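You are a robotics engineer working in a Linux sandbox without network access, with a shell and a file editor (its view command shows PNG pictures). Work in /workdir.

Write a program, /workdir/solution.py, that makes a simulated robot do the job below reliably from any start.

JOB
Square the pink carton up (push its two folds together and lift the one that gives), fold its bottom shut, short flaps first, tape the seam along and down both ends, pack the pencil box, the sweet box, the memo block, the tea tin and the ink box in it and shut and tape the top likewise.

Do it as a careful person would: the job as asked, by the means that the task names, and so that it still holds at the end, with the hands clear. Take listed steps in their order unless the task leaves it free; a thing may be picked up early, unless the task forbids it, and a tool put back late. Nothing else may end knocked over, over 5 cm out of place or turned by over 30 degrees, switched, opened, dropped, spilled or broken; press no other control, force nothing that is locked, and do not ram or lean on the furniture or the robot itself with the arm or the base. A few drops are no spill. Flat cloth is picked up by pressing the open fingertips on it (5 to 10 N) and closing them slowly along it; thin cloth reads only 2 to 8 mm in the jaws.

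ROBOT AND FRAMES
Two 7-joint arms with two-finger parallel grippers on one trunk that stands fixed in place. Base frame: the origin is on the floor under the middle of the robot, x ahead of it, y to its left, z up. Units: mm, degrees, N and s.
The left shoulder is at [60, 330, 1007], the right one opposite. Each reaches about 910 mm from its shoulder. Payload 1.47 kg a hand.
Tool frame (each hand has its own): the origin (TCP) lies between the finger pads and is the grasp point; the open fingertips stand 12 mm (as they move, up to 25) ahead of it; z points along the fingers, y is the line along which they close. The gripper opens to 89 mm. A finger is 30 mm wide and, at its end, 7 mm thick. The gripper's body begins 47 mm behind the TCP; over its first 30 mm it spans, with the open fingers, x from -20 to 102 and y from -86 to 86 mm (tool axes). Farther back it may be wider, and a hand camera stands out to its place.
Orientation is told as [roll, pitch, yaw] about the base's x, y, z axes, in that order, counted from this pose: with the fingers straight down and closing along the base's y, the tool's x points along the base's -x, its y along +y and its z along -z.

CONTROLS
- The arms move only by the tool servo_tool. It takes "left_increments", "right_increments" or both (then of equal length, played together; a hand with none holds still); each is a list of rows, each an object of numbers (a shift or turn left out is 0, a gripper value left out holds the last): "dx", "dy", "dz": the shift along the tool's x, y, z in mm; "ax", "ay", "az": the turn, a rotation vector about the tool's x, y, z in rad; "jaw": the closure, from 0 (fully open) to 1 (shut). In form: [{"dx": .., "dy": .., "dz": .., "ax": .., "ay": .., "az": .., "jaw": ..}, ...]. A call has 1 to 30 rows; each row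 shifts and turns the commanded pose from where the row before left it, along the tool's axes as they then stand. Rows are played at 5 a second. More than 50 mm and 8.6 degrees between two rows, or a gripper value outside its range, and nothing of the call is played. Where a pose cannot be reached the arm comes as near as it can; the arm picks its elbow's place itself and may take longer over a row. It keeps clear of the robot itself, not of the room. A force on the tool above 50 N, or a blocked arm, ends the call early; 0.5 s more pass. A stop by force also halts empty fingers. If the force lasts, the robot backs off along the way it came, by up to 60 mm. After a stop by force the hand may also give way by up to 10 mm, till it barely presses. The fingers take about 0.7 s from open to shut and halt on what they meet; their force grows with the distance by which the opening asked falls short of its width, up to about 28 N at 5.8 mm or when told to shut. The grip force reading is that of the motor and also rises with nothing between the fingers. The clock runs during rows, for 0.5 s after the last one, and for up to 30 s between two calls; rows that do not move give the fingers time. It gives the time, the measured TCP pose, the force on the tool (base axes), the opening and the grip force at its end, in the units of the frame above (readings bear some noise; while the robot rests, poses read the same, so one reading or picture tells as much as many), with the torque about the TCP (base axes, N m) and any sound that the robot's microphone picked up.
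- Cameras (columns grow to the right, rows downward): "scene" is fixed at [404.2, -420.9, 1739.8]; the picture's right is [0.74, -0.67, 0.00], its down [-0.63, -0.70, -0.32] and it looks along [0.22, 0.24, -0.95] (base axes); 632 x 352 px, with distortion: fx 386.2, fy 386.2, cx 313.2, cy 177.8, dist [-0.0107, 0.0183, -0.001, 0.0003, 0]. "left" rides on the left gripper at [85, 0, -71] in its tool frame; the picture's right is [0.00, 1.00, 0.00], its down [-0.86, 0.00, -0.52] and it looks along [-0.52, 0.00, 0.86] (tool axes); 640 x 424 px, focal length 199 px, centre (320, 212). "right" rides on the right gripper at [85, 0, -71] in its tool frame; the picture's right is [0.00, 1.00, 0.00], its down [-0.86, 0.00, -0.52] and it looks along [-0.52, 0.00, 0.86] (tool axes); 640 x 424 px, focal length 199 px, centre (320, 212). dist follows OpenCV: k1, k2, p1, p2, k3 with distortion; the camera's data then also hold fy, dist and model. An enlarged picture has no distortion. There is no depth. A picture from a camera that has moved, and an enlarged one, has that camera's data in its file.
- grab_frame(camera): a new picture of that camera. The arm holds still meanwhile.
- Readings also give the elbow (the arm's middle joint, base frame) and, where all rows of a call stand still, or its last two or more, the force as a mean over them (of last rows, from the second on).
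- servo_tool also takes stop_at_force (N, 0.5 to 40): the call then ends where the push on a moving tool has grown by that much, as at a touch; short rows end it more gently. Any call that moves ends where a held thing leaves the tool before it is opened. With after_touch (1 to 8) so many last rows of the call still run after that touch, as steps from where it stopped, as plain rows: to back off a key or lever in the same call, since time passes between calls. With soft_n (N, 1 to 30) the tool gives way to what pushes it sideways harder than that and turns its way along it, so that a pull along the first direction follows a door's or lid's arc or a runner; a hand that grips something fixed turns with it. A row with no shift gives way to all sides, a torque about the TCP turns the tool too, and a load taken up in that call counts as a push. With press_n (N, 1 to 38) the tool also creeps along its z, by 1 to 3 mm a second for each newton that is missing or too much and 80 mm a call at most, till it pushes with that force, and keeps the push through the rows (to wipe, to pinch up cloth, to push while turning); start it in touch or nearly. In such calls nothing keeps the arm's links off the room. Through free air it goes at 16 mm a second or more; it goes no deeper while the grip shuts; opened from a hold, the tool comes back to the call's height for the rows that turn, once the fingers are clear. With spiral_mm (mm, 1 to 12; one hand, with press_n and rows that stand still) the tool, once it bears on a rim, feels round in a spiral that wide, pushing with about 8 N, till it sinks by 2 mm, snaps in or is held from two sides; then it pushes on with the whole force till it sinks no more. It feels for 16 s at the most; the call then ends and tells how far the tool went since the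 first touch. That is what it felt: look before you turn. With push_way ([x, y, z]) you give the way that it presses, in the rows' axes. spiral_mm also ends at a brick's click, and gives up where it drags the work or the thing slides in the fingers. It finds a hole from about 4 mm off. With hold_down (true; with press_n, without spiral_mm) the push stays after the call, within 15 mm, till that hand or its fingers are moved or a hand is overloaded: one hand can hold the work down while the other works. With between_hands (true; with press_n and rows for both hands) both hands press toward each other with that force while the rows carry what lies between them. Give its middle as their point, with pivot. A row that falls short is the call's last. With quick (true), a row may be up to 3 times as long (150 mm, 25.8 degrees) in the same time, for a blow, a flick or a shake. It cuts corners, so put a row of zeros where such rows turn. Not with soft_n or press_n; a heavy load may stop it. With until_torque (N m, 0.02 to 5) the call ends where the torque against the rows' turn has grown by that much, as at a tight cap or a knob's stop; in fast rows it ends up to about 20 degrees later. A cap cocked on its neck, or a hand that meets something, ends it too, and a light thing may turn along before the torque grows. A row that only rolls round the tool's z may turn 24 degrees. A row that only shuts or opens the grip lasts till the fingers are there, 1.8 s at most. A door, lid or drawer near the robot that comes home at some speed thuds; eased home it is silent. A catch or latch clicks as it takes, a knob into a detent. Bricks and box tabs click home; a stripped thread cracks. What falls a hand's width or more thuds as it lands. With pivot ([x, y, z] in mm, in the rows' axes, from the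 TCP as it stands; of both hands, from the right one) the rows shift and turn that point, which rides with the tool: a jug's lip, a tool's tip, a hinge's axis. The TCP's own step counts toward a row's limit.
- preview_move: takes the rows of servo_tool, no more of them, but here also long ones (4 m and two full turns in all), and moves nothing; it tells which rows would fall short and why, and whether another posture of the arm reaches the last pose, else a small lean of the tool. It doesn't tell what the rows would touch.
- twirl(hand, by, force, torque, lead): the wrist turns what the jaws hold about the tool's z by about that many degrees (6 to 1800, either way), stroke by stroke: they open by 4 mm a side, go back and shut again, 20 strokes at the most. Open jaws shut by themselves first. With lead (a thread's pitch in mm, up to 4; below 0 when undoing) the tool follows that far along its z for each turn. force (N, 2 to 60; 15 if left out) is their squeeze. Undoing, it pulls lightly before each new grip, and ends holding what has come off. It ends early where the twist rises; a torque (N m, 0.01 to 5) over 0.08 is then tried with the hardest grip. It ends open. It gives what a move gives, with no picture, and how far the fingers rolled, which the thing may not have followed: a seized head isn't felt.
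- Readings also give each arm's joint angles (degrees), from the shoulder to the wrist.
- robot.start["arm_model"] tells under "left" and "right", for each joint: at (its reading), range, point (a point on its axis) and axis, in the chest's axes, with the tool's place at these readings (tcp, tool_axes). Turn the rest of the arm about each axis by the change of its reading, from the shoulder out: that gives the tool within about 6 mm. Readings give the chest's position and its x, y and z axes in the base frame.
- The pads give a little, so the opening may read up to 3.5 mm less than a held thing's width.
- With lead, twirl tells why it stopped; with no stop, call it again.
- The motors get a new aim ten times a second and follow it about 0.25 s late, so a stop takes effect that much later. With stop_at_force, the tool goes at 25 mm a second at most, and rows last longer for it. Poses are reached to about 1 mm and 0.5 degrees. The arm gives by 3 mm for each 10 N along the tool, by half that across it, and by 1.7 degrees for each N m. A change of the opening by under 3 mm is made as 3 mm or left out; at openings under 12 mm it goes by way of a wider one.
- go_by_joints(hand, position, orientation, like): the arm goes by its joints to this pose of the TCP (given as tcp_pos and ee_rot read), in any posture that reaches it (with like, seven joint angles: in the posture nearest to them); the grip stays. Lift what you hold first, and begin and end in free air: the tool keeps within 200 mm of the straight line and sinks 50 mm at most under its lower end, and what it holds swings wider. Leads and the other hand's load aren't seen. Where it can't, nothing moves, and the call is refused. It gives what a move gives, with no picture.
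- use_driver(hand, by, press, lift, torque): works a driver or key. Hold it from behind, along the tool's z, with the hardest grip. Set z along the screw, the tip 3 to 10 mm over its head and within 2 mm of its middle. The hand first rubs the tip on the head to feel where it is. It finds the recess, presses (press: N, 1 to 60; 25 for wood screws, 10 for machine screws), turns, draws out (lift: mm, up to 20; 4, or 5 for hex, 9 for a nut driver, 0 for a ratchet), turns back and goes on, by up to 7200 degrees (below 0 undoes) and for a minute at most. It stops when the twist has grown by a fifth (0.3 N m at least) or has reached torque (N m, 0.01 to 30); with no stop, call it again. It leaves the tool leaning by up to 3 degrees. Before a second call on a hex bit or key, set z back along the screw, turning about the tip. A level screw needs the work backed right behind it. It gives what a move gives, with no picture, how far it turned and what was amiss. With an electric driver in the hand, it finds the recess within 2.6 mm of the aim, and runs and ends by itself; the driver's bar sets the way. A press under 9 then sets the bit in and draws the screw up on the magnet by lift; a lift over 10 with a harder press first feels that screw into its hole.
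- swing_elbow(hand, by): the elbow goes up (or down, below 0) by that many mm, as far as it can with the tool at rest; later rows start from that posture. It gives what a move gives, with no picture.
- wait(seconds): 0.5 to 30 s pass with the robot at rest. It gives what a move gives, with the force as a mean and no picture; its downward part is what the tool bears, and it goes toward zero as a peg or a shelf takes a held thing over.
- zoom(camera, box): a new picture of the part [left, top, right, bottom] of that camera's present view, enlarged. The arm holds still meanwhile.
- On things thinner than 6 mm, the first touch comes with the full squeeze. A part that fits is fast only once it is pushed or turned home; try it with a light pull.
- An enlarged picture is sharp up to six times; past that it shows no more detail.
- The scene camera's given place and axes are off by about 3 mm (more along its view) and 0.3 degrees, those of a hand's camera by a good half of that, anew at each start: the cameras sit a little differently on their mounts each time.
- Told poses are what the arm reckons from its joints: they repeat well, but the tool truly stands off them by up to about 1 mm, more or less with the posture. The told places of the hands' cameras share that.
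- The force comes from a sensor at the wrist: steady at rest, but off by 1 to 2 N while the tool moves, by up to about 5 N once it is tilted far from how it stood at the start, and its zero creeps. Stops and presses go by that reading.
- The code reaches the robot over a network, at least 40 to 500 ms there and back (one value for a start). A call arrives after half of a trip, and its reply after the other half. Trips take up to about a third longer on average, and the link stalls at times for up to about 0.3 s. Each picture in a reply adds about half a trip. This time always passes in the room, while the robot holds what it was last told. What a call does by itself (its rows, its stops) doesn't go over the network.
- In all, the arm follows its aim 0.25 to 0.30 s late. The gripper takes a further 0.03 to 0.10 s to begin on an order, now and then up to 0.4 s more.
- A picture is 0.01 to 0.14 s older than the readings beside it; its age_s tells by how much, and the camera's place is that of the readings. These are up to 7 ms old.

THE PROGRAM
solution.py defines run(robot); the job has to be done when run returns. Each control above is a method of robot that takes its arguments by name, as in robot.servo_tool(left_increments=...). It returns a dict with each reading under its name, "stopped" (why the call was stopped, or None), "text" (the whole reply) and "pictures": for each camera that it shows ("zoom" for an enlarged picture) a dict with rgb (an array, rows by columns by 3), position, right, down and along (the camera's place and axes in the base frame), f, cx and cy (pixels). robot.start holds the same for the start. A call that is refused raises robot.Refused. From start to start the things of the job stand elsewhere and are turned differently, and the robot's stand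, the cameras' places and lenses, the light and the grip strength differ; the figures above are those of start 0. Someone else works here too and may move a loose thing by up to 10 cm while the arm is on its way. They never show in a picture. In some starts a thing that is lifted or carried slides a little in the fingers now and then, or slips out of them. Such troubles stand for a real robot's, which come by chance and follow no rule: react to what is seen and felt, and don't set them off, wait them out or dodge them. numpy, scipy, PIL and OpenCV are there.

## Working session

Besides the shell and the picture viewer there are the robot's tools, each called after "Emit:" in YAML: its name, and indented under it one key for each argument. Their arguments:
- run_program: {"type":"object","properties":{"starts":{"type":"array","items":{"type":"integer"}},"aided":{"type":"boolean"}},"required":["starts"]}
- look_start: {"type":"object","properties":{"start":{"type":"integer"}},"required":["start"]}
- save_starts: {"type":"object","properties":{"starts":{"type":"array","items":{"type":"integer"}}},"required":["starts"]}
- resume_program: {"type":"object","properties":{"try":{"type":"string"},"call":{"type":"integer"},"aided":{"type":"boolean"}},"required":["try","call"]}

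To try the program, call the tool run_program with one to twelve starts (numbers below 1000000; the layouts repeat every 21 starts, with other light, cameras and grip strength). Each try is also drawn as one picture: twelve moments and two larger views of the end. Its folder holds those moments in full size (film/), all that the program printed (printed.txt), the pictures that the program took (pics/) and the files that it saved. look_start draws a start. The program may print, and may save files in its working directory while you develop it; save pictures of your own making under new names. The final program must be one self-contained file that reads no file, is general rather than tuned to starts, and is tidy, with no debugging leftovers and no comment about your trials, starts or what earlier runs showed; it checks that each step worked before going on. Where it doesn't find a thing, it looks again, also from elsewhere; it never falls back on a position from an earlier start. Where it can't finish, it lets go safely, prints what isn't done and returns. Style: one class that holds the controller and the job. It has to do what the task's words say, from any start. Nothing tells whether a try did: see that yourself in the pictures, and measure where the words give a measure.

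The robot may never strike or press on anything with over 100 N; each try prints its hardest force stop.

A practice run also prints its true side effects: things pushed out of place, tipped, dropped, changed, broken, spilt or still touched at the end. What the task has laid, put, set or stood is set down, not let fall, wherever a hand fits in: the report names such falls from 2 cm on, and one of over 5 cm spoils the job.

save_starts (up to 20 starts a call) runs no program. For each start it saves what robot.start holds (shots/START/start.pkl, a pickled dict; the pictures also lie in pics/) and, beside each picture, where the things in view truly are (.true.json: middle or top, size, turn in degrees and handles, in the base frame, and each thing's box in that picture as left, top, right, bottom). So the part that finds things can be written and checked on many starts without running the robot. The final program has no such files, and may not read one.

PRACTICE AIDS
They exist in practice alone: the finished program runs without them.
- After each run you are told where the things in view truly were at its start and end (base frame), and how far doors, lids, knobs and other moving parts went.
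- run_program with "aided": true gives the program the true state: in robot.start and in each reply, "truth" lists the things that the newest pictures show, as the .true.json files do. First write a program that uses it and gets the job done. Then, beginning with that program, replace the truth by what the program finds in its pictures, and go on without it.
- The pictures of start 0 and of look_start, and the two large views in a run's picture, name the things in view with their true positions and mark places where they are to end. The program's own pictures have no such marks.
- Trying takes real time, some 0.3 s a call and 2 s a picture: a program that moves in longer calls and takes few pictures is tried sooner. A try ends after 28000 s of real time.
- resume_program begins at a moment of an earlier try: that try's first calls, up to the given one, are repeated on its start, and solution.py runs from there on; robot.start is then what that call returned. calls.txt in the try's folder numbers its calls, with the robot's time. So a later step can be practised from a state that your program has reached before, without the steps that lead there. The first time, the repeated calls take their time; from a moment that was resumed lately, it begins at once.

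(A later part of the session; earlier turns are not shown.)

```bash
cd /workdir; wc -l src/*.py; sed -n 1,200p src/job.py
```

```text
  232 src/ctl.py
  207 src/head.py
  852 src/job.py
  556 src/see.py
    2 src/tail.py
 1849 total
    # ------------------------------------------------------- handling the goods

    def grasp_pose(self, name, centre, grasp):
        """The left hand's pose with its fingers on the sides of a good that stands at `centre`."""
        way, tilt, offset, height = grasp
        point = (centre + way * (offset + 0.12 * tilt)
                 + Z * (max(4.0, height - 0.2 * abs(tilt)) + 16 * abs(sin(tilt))))
        return tip_at(point, leaning(way, tilt, way), opening=self.size[name][1])

    def pick_path(self, name, grasp):
        """From a look straight down on a good, by way of its grasp, to the lift."""
        centre = self.goods[name][0]
        position, axes = pose = self.grasp_pose(name, centre, grasp)
        beyond = (position + axes @ HAND_CAMERA - centre) @ grasp.way - 15
        return [(position + 120 * Z - beyond * grasp.way, axes), raised(pose, 50), pose,
                raised(pose, 50)]

    def grasp_ways(self, name, yaw):
        length, width, _ = self.size[name]
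        period = 180 if length != width else 30 if name == "tea tin" else 90
        return [heading(yaw + turn) for turn in range(0, 360, period)]

    def gap(self, points, but):
        """The least distance from points on the table to the other goods and the flat carton."""
        things = [(*self.goods[name], self.size[name][:2]) for name in self.goods
                  if name != but and name not in self.packed]
        if self.is_flat():
            things.append((self.centre + heading(self.yaw) * (LEFT_FOLD + RIGHT_FOLD) / 2,
                           self.yaw, (RIGHT_FOLD - LEFT_FOLD, 2 * (LONG_HINGE + FLAP))))
        beyond = [np.abs((points - centre) @ turned(Z, yaw))[:, :2] - vec(*size) / 2
                  for centre, yaw, size in things]
        return min((np.linalg.norm(np.maximum(part, 0), axis=1).min() for part in beyond),
                   default=np.inf)

    def room_for(self, name, centre, yaw, fingers=True):
        """The gap round a good at this place, and round the fingers that grip it there."""
        length, width, _ = self.size[name]
        points = [(x * length / 2, y * width / 2, 0) for x in np.linspace(-1, 1, 7) for y in (-1, 0, 1)]
        if fingers:
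            points += [(x, y * (width / 2 + 20), 0) for x in (-16, 0, 16) for y in (-1, 1)]
        return self.gap(centre + np.array(points) @ turned(Z, yaw).T, name)

    def finger_room(self, name, way):
        reach = self.size[name][1] / 2 + 20
        points = [way * x + np.cross(Z, way) * y for x in (-16, 0, 16) for y in (-reach, reach)]
        return self.gap(self.goods[name][0] + np.array(points), name)

    def clear_of_carton(self, path, splay=50):
        """Whether the hand keeps off the carton, whose flaps stand out so far, at these poses."""
        points = np.concatenate([position + HAND @ axes.T for position, axes in path])
        u, v, z = np.abs((points - self.centre) @ turned(Z, self.yaw)).T
        return not ((u < HALF_LONG + 8) & (v < np.clip(z - 18, 85, 85 + splay)) & (z < 180)).any()

    def choose_grasp(self, name, after, tilts, offset=0.0, height=None):
        """The left hand's easiest grasp of a good, given the poses `after` it; or None."""
        height = self.size[name][2] - 26 if height is None else height
        for tilt in tilts:
            options = []
            for way in self.grasp_ways(name, self.goods[name][1]):
                grasp, room = Grasp(way, tilt, offset, height), self.finger_room(name, way)
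                path = self.pick_path(name, grasp)
                if room > 1 and (self.is_flat() or self.clear_of_carton(path)):
                    ease = self.best_posture("left", path + after(grasp), wide=False)[0]
                    options.append((ease - 2 * max(0, 10 - room), grasp))
            ease, grasp = max(options, key=lambda option: option[0], default=(-np.inf, None))
            if ease > 20:
                return grasp
        return None

    def pick(self, name, grasp, after):
        """Look at a good from close by and, if it lies as expected, grip it."""
        expected, size, path = self.goods[name][0], self.size[name], self.pick_path(name, grasp)
        self.prepare("left", path + after(grasp))
        self.move(left=path[0] + (OPEN,), step=45)
        self.settle("left")
        self.require(self.sight_good(name), f"the {name} is not seen")
        centre, yaw = self.goods[name]
        ways = self.grasp_ways(name, yaw)
        way = grasp.way if len(ways) > 4 else max(ways, key=lambda other: other @ grasp.way)
        self.require(np.linalg.norm(centre - expected) < 25 and way @ grasp.way > cos(15)
                     and size == self.size[name], f"the {name} lies otherwise than thought")
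        pose = self.grasp_pose(name, centre, grasp._replace(way=way))
        self.move(left=[raised(pose, 65) + (size[1] + 20,), raised(pose, 42)])
        self.require(not self.move(left=pose, step=5, touch=5), "the fingers met something")
        self.require(abs(self.jaws("left", 0) - size[1]) < 6, f"the {name} was missed")
        self.load["left"], self.grasp = name, grasp

    def lower(self, pose):
        """Lower the left hand's load to a pose; gives how far over that it met something."""
        touched = self.move(left=raised(pose, -10), step=4, touch=3)
        self.require(not self.lost("left"), "a held thing slipped out")
        self.require(touched, "a good found nothing to stand on")
        return self.pose("left")[0][2] - pose[0][2]

    def let_go(self, hand, opening):
        self.load[hand] = None
        self.jaws(hand, opening)

    def drag(self, hand, start, goal, opening):
        """Press the fingertips on a flat thing and slide it over the table, if it is felt there."""
        self.prepare(hand, [raised(start, 100), start, goal, raised(goal, 100)])
        self.move(**{hand: [raised(start, 100) + (opening,), raised(start, 24)]}, step=45)
        self.settle(hand)
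        if self.move(**{hand: raised(start, -10)}, step=3, touch=3):
            depth = self.pose(hand)[0][2] - start[0][2] - 2.5
            self.move(**{hand: [raised(start, depth), raised(goal, depth)]}, step=14, turn=3)
        self.move(**{hand: [raised(self.aim[hand], 15), raised(self.aim[hand], 100)]}, step=25)
        self.settle(hand)

    def pull_nearer(self, name):
        """Slide a good that cannot be gripped where it lies toward free room near the left arm."""
        centre, yaw = self.goods[name]
        length, width, height = self.size[name]
        toward = bearing(vec(620, 190, TABLE) - centre)
        least = min(6, self.room_for(name, centre, yaw, False))
        shifts = [far * heading(toward + turn) for turn in (0, 30, -30, 60, -60, 90, -90)
                  for far in (120, 60)]
        shifts = [shift for shift in shifts if (centre + shift)[1] < self.table_edge - 70
                  and all(self.room_for(name, centre + share * shift, yaw, False) >= least
                          for share in (0.25, 0.5, 0.75, 1))]
        frame = turned(Z, yaw)
        for rim, shift, tilt, hand in product((width / 2, 6), shifts[:2], (20, 42, 58), SIDE):
            limit = vec(length / 2 - rim, width / 2 - rim, 0)
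            point = centre + frame @ np.clip((self.shoulder(hand) - centre) @ frame, -limit, limit)
            outward = unit(point - self.shoulder(hand))
            start = tip_at(point + height * Z, leaning(outward, tilt, outward), -16)
            goal = start[0] + shift, start[1]
            ease = self.best_posture(hand, [raised(start, 100), start, goal], wide=False)[0]
            if ease > (10 if rim > 6 else -100):
                return self.drag(hand, start, goal, 22 if rim > 6 else 0)
        raise RuntimeError(f"the {name} is out of reach")

    def parking_spot(self, name):
        x, inset = PARKING[name][int(self.table_edge < 305)]
        return vec(x, self.table_edge - inset, TABLE)

    def spots_at_hand(self):
        """Spots beside the carton at which the left hand can grip from straight above."""
        return [vec(x, self.table_edge - inset, TABLE) for inset, x in product((45, 130), (640, 560, 710))
                if self.table_edge - inset > 170]

    def stand_at(self, spot):
        """Stand the good in the left hand on a spot, lengthwise along the table's left edge."""
        name, (position, axes) = self.load["left"], self.aim["left"]
        pose = self.grasp_pose(name, spot, self.grasp._replace(way=X))
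        height = max(position[2] - pose[0][2], 60)
        self.move(left=[(vec(*position[:2], pose[0][2] + height), axes), raised(pose, height),
                        raised(pose, 44)], step=25)
        self.require(self.lower(pose) < 15, "something is in the way")
        self.let_go("left", self.size[name][1] + 20)
        self.goods[name] = spot, 0.0
        self.move(left=raised(pose, 100))

    def park(self, name, spots):
        """Move a good to the first of some spots that is free and in reach, else slide it nearer."""
        for spot in spots:
            def after(grasp):
                pose = self.grasp_pose(name, spot, grasp._replace(way=X))
                return [raised(pose, 60), pose]

            if np.linalg.norm(spot - self.goods[name][0]) > 16 and self.room_for(name, spot, 0) > 5:
                if grasp := self.choose_grasp(name, after, (0, 15, 28, 42, -20)):
                    self.pick(name, grasp, after)
                    return self.stand_at(spot)
        self.pull_nearer(name)
        self.survey_goods()

    def clear_table(self):
        """Move the goods out of the way of the carton and the hands."""
        self.find_flat()
        self.survey_goods()
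        tries = dict.fromkeys(GOODS, 0)
        by_the_way = [vec(x, y, TABLE) for y in (110, 40, 180) for x in (680, 580)]
        while waiting := [name for name in GOODS
                          if np.linalg.norm(self.goods[name][0] - self.parking_spot(name)) > 16]:
            name = min(waiting, key=lambda name: (
                np.linalg.norm(self.goods[name][0] - self.shoulder("left")) + 100 * tries[name]
                + 400 * (self.room_for(name, self.parking_spot(name), 0) <= 5)))
            tries[name] += 1
            self.require(tries[name] < 7, f"the {name} could not be moved aside")
            self.park(name, [self.parking_spot(name)] + by_the_way)

    # ---------------------------------------------------------------- squaring

    def confirm_carton(self):
        """A last glance from above; fresh measurements overrule it if it objects time and again."""
        self.require(self.attempt > 3 or self.still_there(), "the carton is not where it was seen")

    def close_in(self, **ways):
        """Go the last stretch to the carton by feel, and make sure that nobody has moved it."""
        touched = self.move(**ways, step=15, touch=8)
        self.require(not touched, "a hand met the carton too early")
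        self.confirm_carton()

    def bring_flat_carton(self):
        """Slide the flat carton to the working place."""
        def fingers(point, yaw):
            return tip_at(point + 105 * heading(yaw) + 9 * Z, tool_axes(-Z, heading(yaw + 90)),
                          opening=OPEN)
```

```bash
cd /workdir; cat src/head.py; cat dev/b.sh; cat dev/l.sh
```

```text
"""Square up the pink carton, tape its bottom, pack five goods and tape its top.

Lengths are in mm and angles in degrees.  A pose is (TCP position, tool axes as
columns); a waypoint is a pose, with the wanted opening as an optional third item.
"""
import re
from collections import namedtuple
from contextlib import suppress
from functools import partial
from itertools import combinations, compress, product

import cv2
import numpy as np
from scipy.ndimage import map_coordinates
from scipy.optimize import least_squares
from scipy.spatial.transform import Rotation

X, Y, Z = np.eye(3)
SIDE = {"left": 1, "right": -1}
LEVEL_TOOL = np.diag([-1.0, 1.0, -1.0])     # tool axes at roll = pitch = yaw = 0
OPEN = 88.7
HAND_CAMERA = np.array([85.0, 0.0, -71.0])
TABLE = 740.0
ATTEMPTS = 7

# The carton, between the middles of its boards.
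HALF_LONG, HALF_WIDE, FLAP = 106.5, 77.0, 74.0
SHORT_HINGE, LONG_HINGE = 47.0, 51.0        # from the middle of the walls
ON_FLAPS, ON_BOTTOM = 126.0, 52.5           # height of that middle over the table
LEFT_FOLD, RIGHT_FOLD = -105.0, 251.7       # lying flat, from the middle of the front wall

# Where the work is done: both arms reach all round the carton there.
FLAT_SPOT = np.array([630.0, -36.0, TABLE])
BOX_SPOT = np.array([608.0, -48.0, TABLE])
SEAM_SPOT = np.array([630.0, -48.0, TABLE])
PACKING_SPOT = np.array([598.0, -30.0, TABLE])
GUN_SPOT = np.array([625.0, -440.0, TABLE])
GOODS_AREA = np.array([[x, y, TABLE] for x in (480, 920) for y in (-200, 500)])
SEAM_YAW = -15.0
SPLAY = 48.0

GOODS = {"pencil box": (125, 40, 22), "sweet box": (78, 42, 26), "memo block": (52, 52, 30),
         "tea tin": (54, 54, 38), "ink box": (42, 42, 40)}

# Where the goods wait: x and the distance from the table's left edge, and the same for
# a table too narrow for two rows.
PARKING = {"pencil box": ((728, 45), (728, 45)), "sweet box": ((548, 45), (548, 45)),
           "memo block": ((626, 45), (626, 45)), "tea tin": ((715, 130), (832, 45)),
           "ink box": ((560, 130), (893, 45))}

# In the carton's axes: where a good is set down, the hand's place then, the side that has
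# room for its camera, and how far the good is pushed afterwards.  The hand only fits in
# near the middle, and the tall goods have to stay clear of the arcs of the short flaps.
PACKING = {
    "pencil box": ((-8, 0, 7.5), (-14, 0), (1, 0), (0, -48)),
    "sweet box": ((-25, 30, 7.5), (-25, 36), (0, -1), (-49, 0)),
    "memo block": ((24, 38, 7.5), (24, 36), (0, -1), (50, 0)),
    "tea tin": ((-2, 37, 3.5), (-2, 36), (0, -1), None),
    "ink box": ((-2, -44, 29.5), (-2, -38), (0, 1), None),
}

# Points on the outside of a hand, in its own axes.
HAND = np.array([[0, 80, -40], [0, -80, -40], [110, 0, -60], [110, 0, -93], [-58, 0, -78]]
                + [[x, y, z] for x in (-40, 40) for y in (-45, 45) for z in (-60, -130, -200)])

# Colours in the plane of log(red / green) and log(blue / green), seen from the table's
# colour: direction, its tolerance, and the least and the greatest distance.
COLOURS = {"tape gun": (133, 22, 0.35, 3), "ink box": (62, 18, 0.28, 2), "tea tin": (6, 12, 0.27, 3),
           "memo block": (198, 28, 0.12, 1), "pencil box": (-89, 23, 0.16, 3)}

# The tape gun lying on its side: x along the handle to the head, z up, from the handle's middle.
GUN_HEIGHT = 29.0
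GUN_SLANT = 42.0
GUN_GRIP = np.array([40.0, 4.0, GUN_SLANT])  # the TCP's x and z, and the hand's slant
HUB, HUB_RADIUS = np.array([130.5, 26.0, 25.0]), 35.5
ROLLER = np.array([234.0, -35.0, 0.0])
ROLLER_RADIUS = 12.0
GUN_GIVE = np.array([0.5, 1.7, 1.7])         # mm that the roller gives for each N
WALL_PUSH, TOP_PUSH = 6.5, 8.0              # N; tape only sticks under a firm roller

# The hand's way when it turns the gun over: from the handle's middle, height, and lean.
SOMERSAULT = ((-30, 31, 55), (0, 170, 25), (30, 268, -5), (30, 295, -35), (30, 290, -62), (40, 268, -62),
              (93, 243, -62), (130, 215, -60), (165, 175, -48), (192, 122, -35), (205, 37, -15))


# The camera's side of the hand, its lean that way, and the fingertips' place: from the good's
# middle toward that side, and over its bottom.
Grasp = namedtuple("Grasp", "way tilt offset height")


def vec(*items):
    return np.array(items, float)


def sin(angle):
    return np.sin(np.radians(angle))


def cos(angle):
    return np.cos(np.radians(angle))


def unit(v):
    return np.asarray(v, float) / np.linalg.norm(v)


def heading(angle):
    return vec(cos(angle), sin(angle), 0)


def bearing(v):
    return np.degrees(np.arctan2(v[1], v[0]))


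def wrap(angle, period=360):
    return (angle + period / 2) % period - period / 2


def turned(axis, angle):
    return Rotation.from_rotvec(unit(axis) * np.radians(angle)).as_matrix()


def tool_axes(z, x):
    """Axes with the fingers along z and the camera's side as near to x as can be."""
    z = unit(z)
    x = unit(x - z * (x @ z))
    return np.column_stack([x, np.cross(z, x), z])


def leaning(way, angle, camera):
    """Axes of a hand that points down and, by that angle, along a level way."""
    return tool_axes(-Z * cos(angle) + way * sin(angle), camera)


def tip_at(point, axes, edge=0.0, opening=30.0):
    """The pose that puts the fingertips, or their edge at tool x = edge, at a point."""
    swing = (opening / 2 - 8.2) / 55
    ahead = 25.5 - 55 * (1 - np.sqrt(1 - swing ** 2))
    return point - axes @ vec(edge, 0, ahead), axes


def raised(pose, by):
    return pose[0] + by * Z, pose[1]


def drawn_back(pose, by):
    return pose[0] - by * pose[1][:, 2], pose[1]


def between(start, end, share):
    twist = Rotation.from_matrix(start[1].T @ end[1]).as_rotvec()
    axes = start[1] @ Rotation.from_rotvec(twist * share).as_matrix()
    return start[0] + (end[0] - start[0]) * share, axes


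def steps(start, end, step, turn):
    """How many equal steps lead from one pose to another."""
    angle = np.degrees(Rotation.from_matrix(start[1].T @ end[1]).magnitude())
    return max(1, int(np.ceil(max(np.linalg.norm(end[0] - start[0]) / step, angle / turn))))


def project(picture, points):
    """The pixels of points, counted so that a pixel's middle is a whole number."""
    seen = (points - picture["position"]) @ np.column_stack(
        [picture["right"], picture["down"], picture["along"]])
    flat = seen[..., :2] / np.maximum(seen[..., 2:], 10)
    return picture["f"] * flat + vec(picture["cx"], picture["cy"]) - 0.5


def rays(picture, pixels):
    flat = (pixels + 0.5 - vec(picture["cx"], picture["cy"])) / picture["f"]
    ways = flat @ np.array([picture["right"], picture["down"]]) + picture["along"]
    return ways / np.linalg.norm(ways, axis=-1, keepdims=True)


def on_plane(picture, pixels, height):
    """The points at a height that these pixels show."""
    ways = rays(picture, pixels)
    return picture["position"] + ways * ((height - picture["position"][2])
                                         / np.minimum(ways[..., 2:], -1e-3))


def prism(ring, rise):
    """The four-cornered side panels of a prism over a ring of points."""
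    ahead = np.roll(ring, 1, axis=0)
    return np.stack([ring, ahead, ahead + rise, ring + rise], axis=1)


def oblong(length, width):
    return np.array([[1, 1, 0], [-1, 1, 0], [-1, -1, 0], [1, -1, 0]]) * vec(length, width, 0) / 2


def circle(radius):
    return radius * np.array([heading(angle) for angle in range(0, 360, 15)])


def solid(ring, height):
    """The panels of an upright solid, with a fan of them for its top."""
    top = ring + height * Z
    fan = np.stack([top, np.roll(top, 1, axis=0)] + 2 * [top * 0 + top.mean(axis=0)], axis=1)
    return np.concatenate([prism(ring, height * Z), fan])


def placed(panels, x, y, yaw):
    return panels @ turned(Z, yaw).T + vec(x, y, TABLE)


#!/bin/bash
# b.sh 'CFG dict'  -> development build;  b.sh final -> final build
cd /workdir
if [ "$1" = final ]; then cat src/head.py src/ctl.py src/see.py src/job.py src/tail.py > solution.py
else { cat src/head.py src/ctl.py src/see.py src/job.py; cat dev/model.py dev/over.py; [ -n "$2" ] && cat dev/$2; echo "CFG = dict($1)"; } > solution.py; fi
python3 -m py_compile solution.py
#!/bin/bash
# l.sh [run|last] [from-pattern]: compact log
d=$( [ -z "$1" -o "$1" = last ] && ls -d /workdir/runs/* | tail -1 || ls -d /workdir/runs/$1* | head -1 )
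sed -n "/${2:-.}/,/${3:-@@@}/p" $d/log.txt | sed 's/ L\[-\?[01], -\?[01], -\?[01]\]//; s/ R\[-\?[01], -\?[01], -\?[01]\]//; s/, /,/g; s/the held thing left the tool.*/held/' | grep -vE '^[0-9]+ t[0-9]+ [a-z_]+:[0-9]+ [LRlrw]+ w[0-9]+/[0-9]+$' | grep -v '^ *[~^]*$' | { [ -n "$P" ] && cat || grep -vE '^     k|press_roller:'; } | cut -c1-${W:-150}
```

```bash
cd /workdir; sed -n '/def splay/,$p' src/job.py | sed -n 1,260p
```

```text
    def splay_long_flaps(self):
        """Bend the long top flaps outward, to make room for the hand."""
        def pose(hand, angle, gap=0, radius=55):
            return self.flap_pose(hand, HALF_WIDE, ON_BOTTOM + LONG_HINGE, angle, 20, gap, radius, -1)

        self.swing_to(PACKING_SPOT, 0.0, ON_BOTTOM)
        self.move(**{hand: [pose(hand, 0, -20, 130) + (44,), pose(hand, 0, 12, 100)] for hand in SIDE})
        self.close_in(**{hand: pose(hand, 0, 12) for hand in SIDE})
        self.move(**{hand: [pose(hand, angle) for angle in np.linspace(0, -SPLAY / 0.6, 10)]
                     for hand in SIDE}, step=10)
        self.wait(6)
        self.move(**{hand: [pose(hand, angle) for angle in (-65, -50, -35)] + [pose(hand, -35, 0, 130)]
                     for hand in SIDE}, step=15)
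        self.require(self.look_at_box(ON_BOTTOM, 0, -SPLAY)[1::2].max() < -28, "a long flap stands up")

    # ------------------------------------------------------------------ taping

    @staticmethod
    def gun_grip(frame, origin, grip):
        """The hand's pose on the handle of a gun that has these axes and origin."""
        return origin + frame @ vec(grip[0], 0, grip[1]), frame @ leaning(X, grip[2], X)

    def gun_axes(self, lean):
        """The gun's axes over the seam, its handle leaning toward the robot's end."""
        travel = -heading(self.yaw)
        head, side = -Z * cos(lean) - travel * sin(lean), np.cross(Z, travel)
        return np.column_stack([head, np.cross(side, head), side])

    def roller_at(self, point, lean):
        """The hand's pose that puts the roller at a point."""
        frame = self.gun_axes(lean)
        return self.gun_grip(frame, point - frame @ ROLLER, self.grip)

    def lying_grip(self, middle, yaw):
        return self.gun_grip(turned(Z, yaw), middle + GUN_HEIGHT * Z, self.grip)

    def gun_swing(self, middle, yaw):
        """The hand's way from the lying gun to the upright one; the heavy head stays low."""
        lying = middle + turned(Z, yaw) @ ROLLER + (GUN_HEIGHT + 20) * Z, turned(Z, yaw)
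        upright = GUN_SPOT + vec(0, 40, 45), self.gun_axes(3)
        way = [between(lying, upright, share) for share in np.linspace(0, 1, 7)]
        return [self.gun_grip(frame, roller - frame @ ROLLER, self.grip) for roller, frame in way]

    def slide_gun(self, hub):
        """Slide the tape gun by its roll, whose top is at `hub`, to free room."""
        for tilt, way in product((0, 25, 45), map(heading, range(0, 360, 30))):
            start, goal = (tip_at(point, leaning(way, tilt, way), -16 * (tilt > 0), 80)
                           for point in (hub, vec(*GUN_SPOT[:2], hub[2])))
            path = [raised(start, 100), start, goal]
            if self.clear_of_carton(path, 0) and self.best_posture("right", path, wide=False)[0] > 10:
                return self.drag("right", start, goal, 80)
        raise RuntimeError("the tape gun is out of reach")

    def lead_gun(self, path):
        """Grip the lying gun's handle at the first pose, lead it through the others and let go."""
        self.prepare("right", [raised(path[0], 100), *path])
        self.move(right=[raised(path[0], 100) + (55,), raised(path[0], 40)], step=45)
        if not self.move(right=path[0], step=5, touch=6) and 15 < self.jaws("right", 0) < 30:
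            self.move(right=path[1:], step=14, turn=6)
        self.jaws("right", 55)
        self.move(right=raised(self.aim["right"], 100))

    def drag_gun(self, middle, yaw, side, goal, goal_yaw):
        """Slide the lying gun to a goal by its handle, and turn it in free room on the way."""
        yaws = yaw + wrap(goal_yaw - yaw) * np.linspace(0, 1, 7)
        places = [(middle, yaw), *[(GUN_SPOT - 120 * heading(yaw), yaw) for yaw in yaws], (goal, goal_yaw)]
        for camera in (1, -1):
            path = [(place + 15 * heading(angle) + GUN_HEIGHT * Z, tool_axes(-Z, camera * heading(angle)))
                    for place, angle in places]
            if self.clear_of_carton(path[:1], 0) and self.best_posture("right", path, wide=False)[0] > 0:
                return self.lead_gun(path)
        self.slide_gun(middle + turned(Z, yaw) @ (HUB * (1, side, 1)) + GUN_HEIGHT * Z)

    def turn_gun_over(self, middle, yaw):
        """Turn the gun end over end: it rises with the hand, and pivots in the fingers going down."""
        way = heading(yaw)
        self.lead_gun([(middle + ahead * way + height * Z, leaning(way, lean, way))
                       for ahead, height, lean in SOMERSAULT])

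    def find_handy_gun(self):
        """Find the tape gun; if it has fallen, first bring it back to where it was taken from."""
        def lies_at(goal, goal_yaw):
            return np.linalg.norm(middle - goal) < 45 and abs(wrap(yaw - goal_yaw)) < 13

        crosswise = GUN_SPOT - 130 * heading(72), 72
        for _ in range(7):
            middle, yaw, side = self.find_gun()
            goal = (self.gun_home or (middle, yaw)) if side > 0 else crosswise
            if not lies_at(*goal):
                self.drag_gun(middle, yaw, side, *goal)
            elif side < 0:
                self.turn_gun_over(middle, yaw)
            else:
                self.gun_home = None
                return middle, yaw
        raise RuntimeError("the tape gun does not lie handy")

    def take_gun(self, after):
        """Grip the tape gun, in a posture that also suits the poses `after` it, and stand it up."""
        for _ in range(4):
            found = self.find_handy_gun()
            for _ in range(3):
                above = raised(self.lying_grip(*found), 140)
                self.prepare("right", [above, raised(above, -140), *self.gun_swing(*found), *after])
                self.move(right=above, step=45)
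                self.settle("right")
                expected, found = found, self.sight_gun(*found)
                if found is None or np.linalg.norm(found[0] - expected[0]) < 25:
                    break
            if found is None:
                continue
            grip = self.lying_grip(*found)
            self.move(right=[raised(grip, 70) + (49,), raised(grip, 55)])
            if not self.move(right=grip, step=5, touch=6) and 17 < self.jaws("right", 0) < 27:
                seen = self.sight_grip()
                if seen is not None and (np.abs(seen - GUN_GRIP) < (10, 14, 7)).all():
                    self.load["right"], self.gun_home = "tape gun", found
                    self.grip_error = seen - GUN_GRIP
                    self.move(right=self.gun_swing(*found), step=22)
                    return
            self.jaws("right", 49)
            self.move(right=raised(grip, 140))
        raise RuntimeError("the tape gun could not be taken")

    def check_grip(self):
        """Follow the gun as it slides in the fingers; it must still be held well."""
        seen = self.sight_grip()
        self.require(seen is not None, "the tape gun is not seen in the hand")
        self.grip = seen - self.grip_error
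        self.require((np.abs(self.grip - GUN_GRIP) < (14, 8, 7)).all(), "the tape gun has slid")

    def return_gun(self):
        with suppress(RuntimeError):
            self.check_grip()
        self.move(right=self.gun_swing(*self.gun_home)[::-1], step=25)
        grip = self.lying_grip(*self.gun_home)
        self.move(right=raised(grip, -4), step=3, touch=5)
        self.require(not self.lost("right"), "a held thing slipped out")
        self.let_go("right", 49)
        self.gun_home, self.grip = None, GUN_GRIP
        self.move(right=[raised(grip, 60), raised(grip, 200)])

    def seam(self, level, k, height, across=0.0):
        """A point by its place along the seam toward the robot, over the top, and to the left."""
        return (self.centre - k * heading(self.yaw) + across * heading(self.yaw + 90)
                + (level + LONG_HINGE + 1.5 + height) * Z)

    def seam_corners(self, level):
        """The right hand's poses at the corners of the roller's way."""
        end = HALF_LONG + 1.5 + ROLLER_RADIUS
        return [self.roller_at(self.seam(level, k, height), lean)
                for k, height, lean in ((-end, -55, 3), (-end, 12, 3), (end, 12, 55), (end, -55, 55))]

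    def tilt_offset(self, point):
        """By how much the empty right hand's force reading changes between the gun's two leans."""
        poses, forces = [self.roller_at(point, lean) for lean in (3, 55)], []
        self.prepare("right", poses)
        for pose in poses:
            self.move(right=pose, step=45)
            forces.append(self.force("right"))
        return forces[1] - forces[0]

    def roller_force(self, lean):
        """The force on the roller: the reading less that of the gun in free air."""
        upright, offset = self.gun_tare
        force = self.force("right") - upright - offset * (lean - 3) / 52
        self.require(np.linalg.norm(force) < 18 and 17 < self.opening("right") < 28,
                     "the tape gun is caught")
        return force

    def press_roller(self, point, lean, normal, push, learn=True):
        """Bring the roller to a point of a surface, and learn from the force where that lies."""
        frame = self.gun_axes(lean)
        give = frame @ (GUN_GIVE * (normal @ frame))
        self.move(right=self.roller_at(point + self.drift - push * give, lean), step=4, turn=2)
        force = self.roller_force(lean)
        excess = max(force @ normal, np.linalg.norm(force) - 2) - push
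        if learn and (excess > 0 or self.opening("right") < 24):
            self.drift = self.drift + normal * (normal @ give) * np.clip(0.9 * excess, -3, 4)
        return push + excess

    def meet_surface(self, point, lean, normal, push, tolerance=1.3):
        for _ in range(12):
            if abs(self.press_roller(point, lean, normal, push) - push) < tolerance:
                return
        raise RuntimeError("the roller does not bear on the carton")

    def run_tape(self, level):
        """With the gun, run tape up the far end, along the seam and down the near end, and cut it."""
        along, end = heading(self.yaw), HALF_LONG + 1.5 + ROLLER_RADIUS
        place = partial(self.seam, level)

        def gun(k, height, lean, across=0.0):
            return self.roller_at(place(k, height, across) + self.drift, lean)

        def hold(height, opening=62):
            """The left fingers astride the seam, one on each long flap."""
            return tip_at(place(50, height), leaning(heading(self.yaw - 30), 35, Z), -16, 62) + (opening,)

        def anchor(height, across=58):
            """The left fingers beside the tape's way."""
            return tip_at(place(10, height, across), leaning(heading(self.yaw - 90), 55, Z), -16, 62)

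        self.drift = np.zeros(3)
        offset = self.tilt_offset(place(-60, 40, -260))
        self.prepare("left", [hold(130)[:2], hold(0)[:2], anchor(50, 90), anchor(0)])
        self.move(left=[hold(130, 80), hold(75, 80)])
        self.close_in(left=hold(44, 80))
        self.move(left=[hold(30, 75), hold(15, 66), hold(0), hold(-13)], step=5)
        self.require(self.force("left")[2] > 8, "the long flaps were missed")

        self.take_gun(self.seam_corners(level))
        self.check_grip()
        self.move(left=hold(-13), right=[gun(-end - 22, -55, 3, -170), gun(-end - 22, -55, 3),
                                         gun(-end - 10, -55, 3)])
        self.check_grip()
        self.gun_tare = self.force("right"), offset
        self.drift = 5 * along
        self.meet_surface(place(-end, -55), 3, along, WALL_PUSH)
        for height in (-42, -29, -16, -4):
            self.press_roller(place(-end, height), 3, along, WALL_PUSH)
        self.move(right=[gun(11 - end, 7.5, 3), gun(18 - end, 7.5, 3)], step=2)
        for k in (-100, -92, -80, -65):
            self.press_roller(place(k, ROLLER_RADIUS), 3, Z, TOP_PUSH)

        # The tape holds the flaps by now, and the left hand makes way.
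        self.move(left=[hold(30), anchor(50, 90), anchor(15)], step=20)
        self.move(left=anchor(-12), step=3)
        self.meet_surface(place(-65, ROLLER_RADIUS), 3, Z, TOP_PUSH)
        for k, lean in zip(np.linspace(-50, 96, 11), np.linspace(8, 55, 11)):
            self.press_roller(place(k, ROLLER_RADIUS), lean, Z, TOP_PUSH)
        while self.press_roller(place(k, ROLLER_RADIUS), 55, Z, TOP_PUSH, learn=False) > 2.5:
            self.require(k < end + 15, "the roller did not pass the near edge")
            k += 2
        self.drift = self.drift - along * (k + 10 - end)
        # The slanting gun would wedge itself on the edge if it went on under too much force.
        for height in (-6, -11, -17, -24):
            self.meet_surface(place(end, height), 55, -along, WALL_PUSH, 2.0)
        for height in (-34, -44, -55):
            self.press_roller(place(end, height), 55, -along, WALL_PUSH)
        # Tilting the gun up brings the blade to the wall.
        self.move(right=gun(end - 5, -52, 35), turn=2)
        self.move(right=gun(end + 8, -52, 30), step=3, turn=2)
        self.move(right=[gun(end + 40, -50, 30), gun(end + 30, -30, 25, -170), gun(0, -40, 3, -260)])
        self.return_gun()
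        self.move(left=[anchor(10), anchor(80, 120)], step=15)

    def tape(self, level):
        if self.attempt and self.is_taped(level):
            return
        self.grip = GUN_GRIP
        if (not self.stands_at(SEAM_SPOT, SEAM_YAW)
                or self.best_posture("right", self.seam_corners(level))[0] < -20):
            height = max(level, ON_BOTTOM + 28)
            self.roll_over(self.centre + height * Z, SEAM_SPOT + height * Z,
                           (self.yaw + 90, SEAM_YAW + 90), HALF_WIDE + 1.5, (-40, -40), height + 24)
            self.centre, self.yaw = SEAM_SPOT, SEAM_YAW
            self.look_again()
        self.go_to_rest(["left"])
        self.run_tape(level)
```

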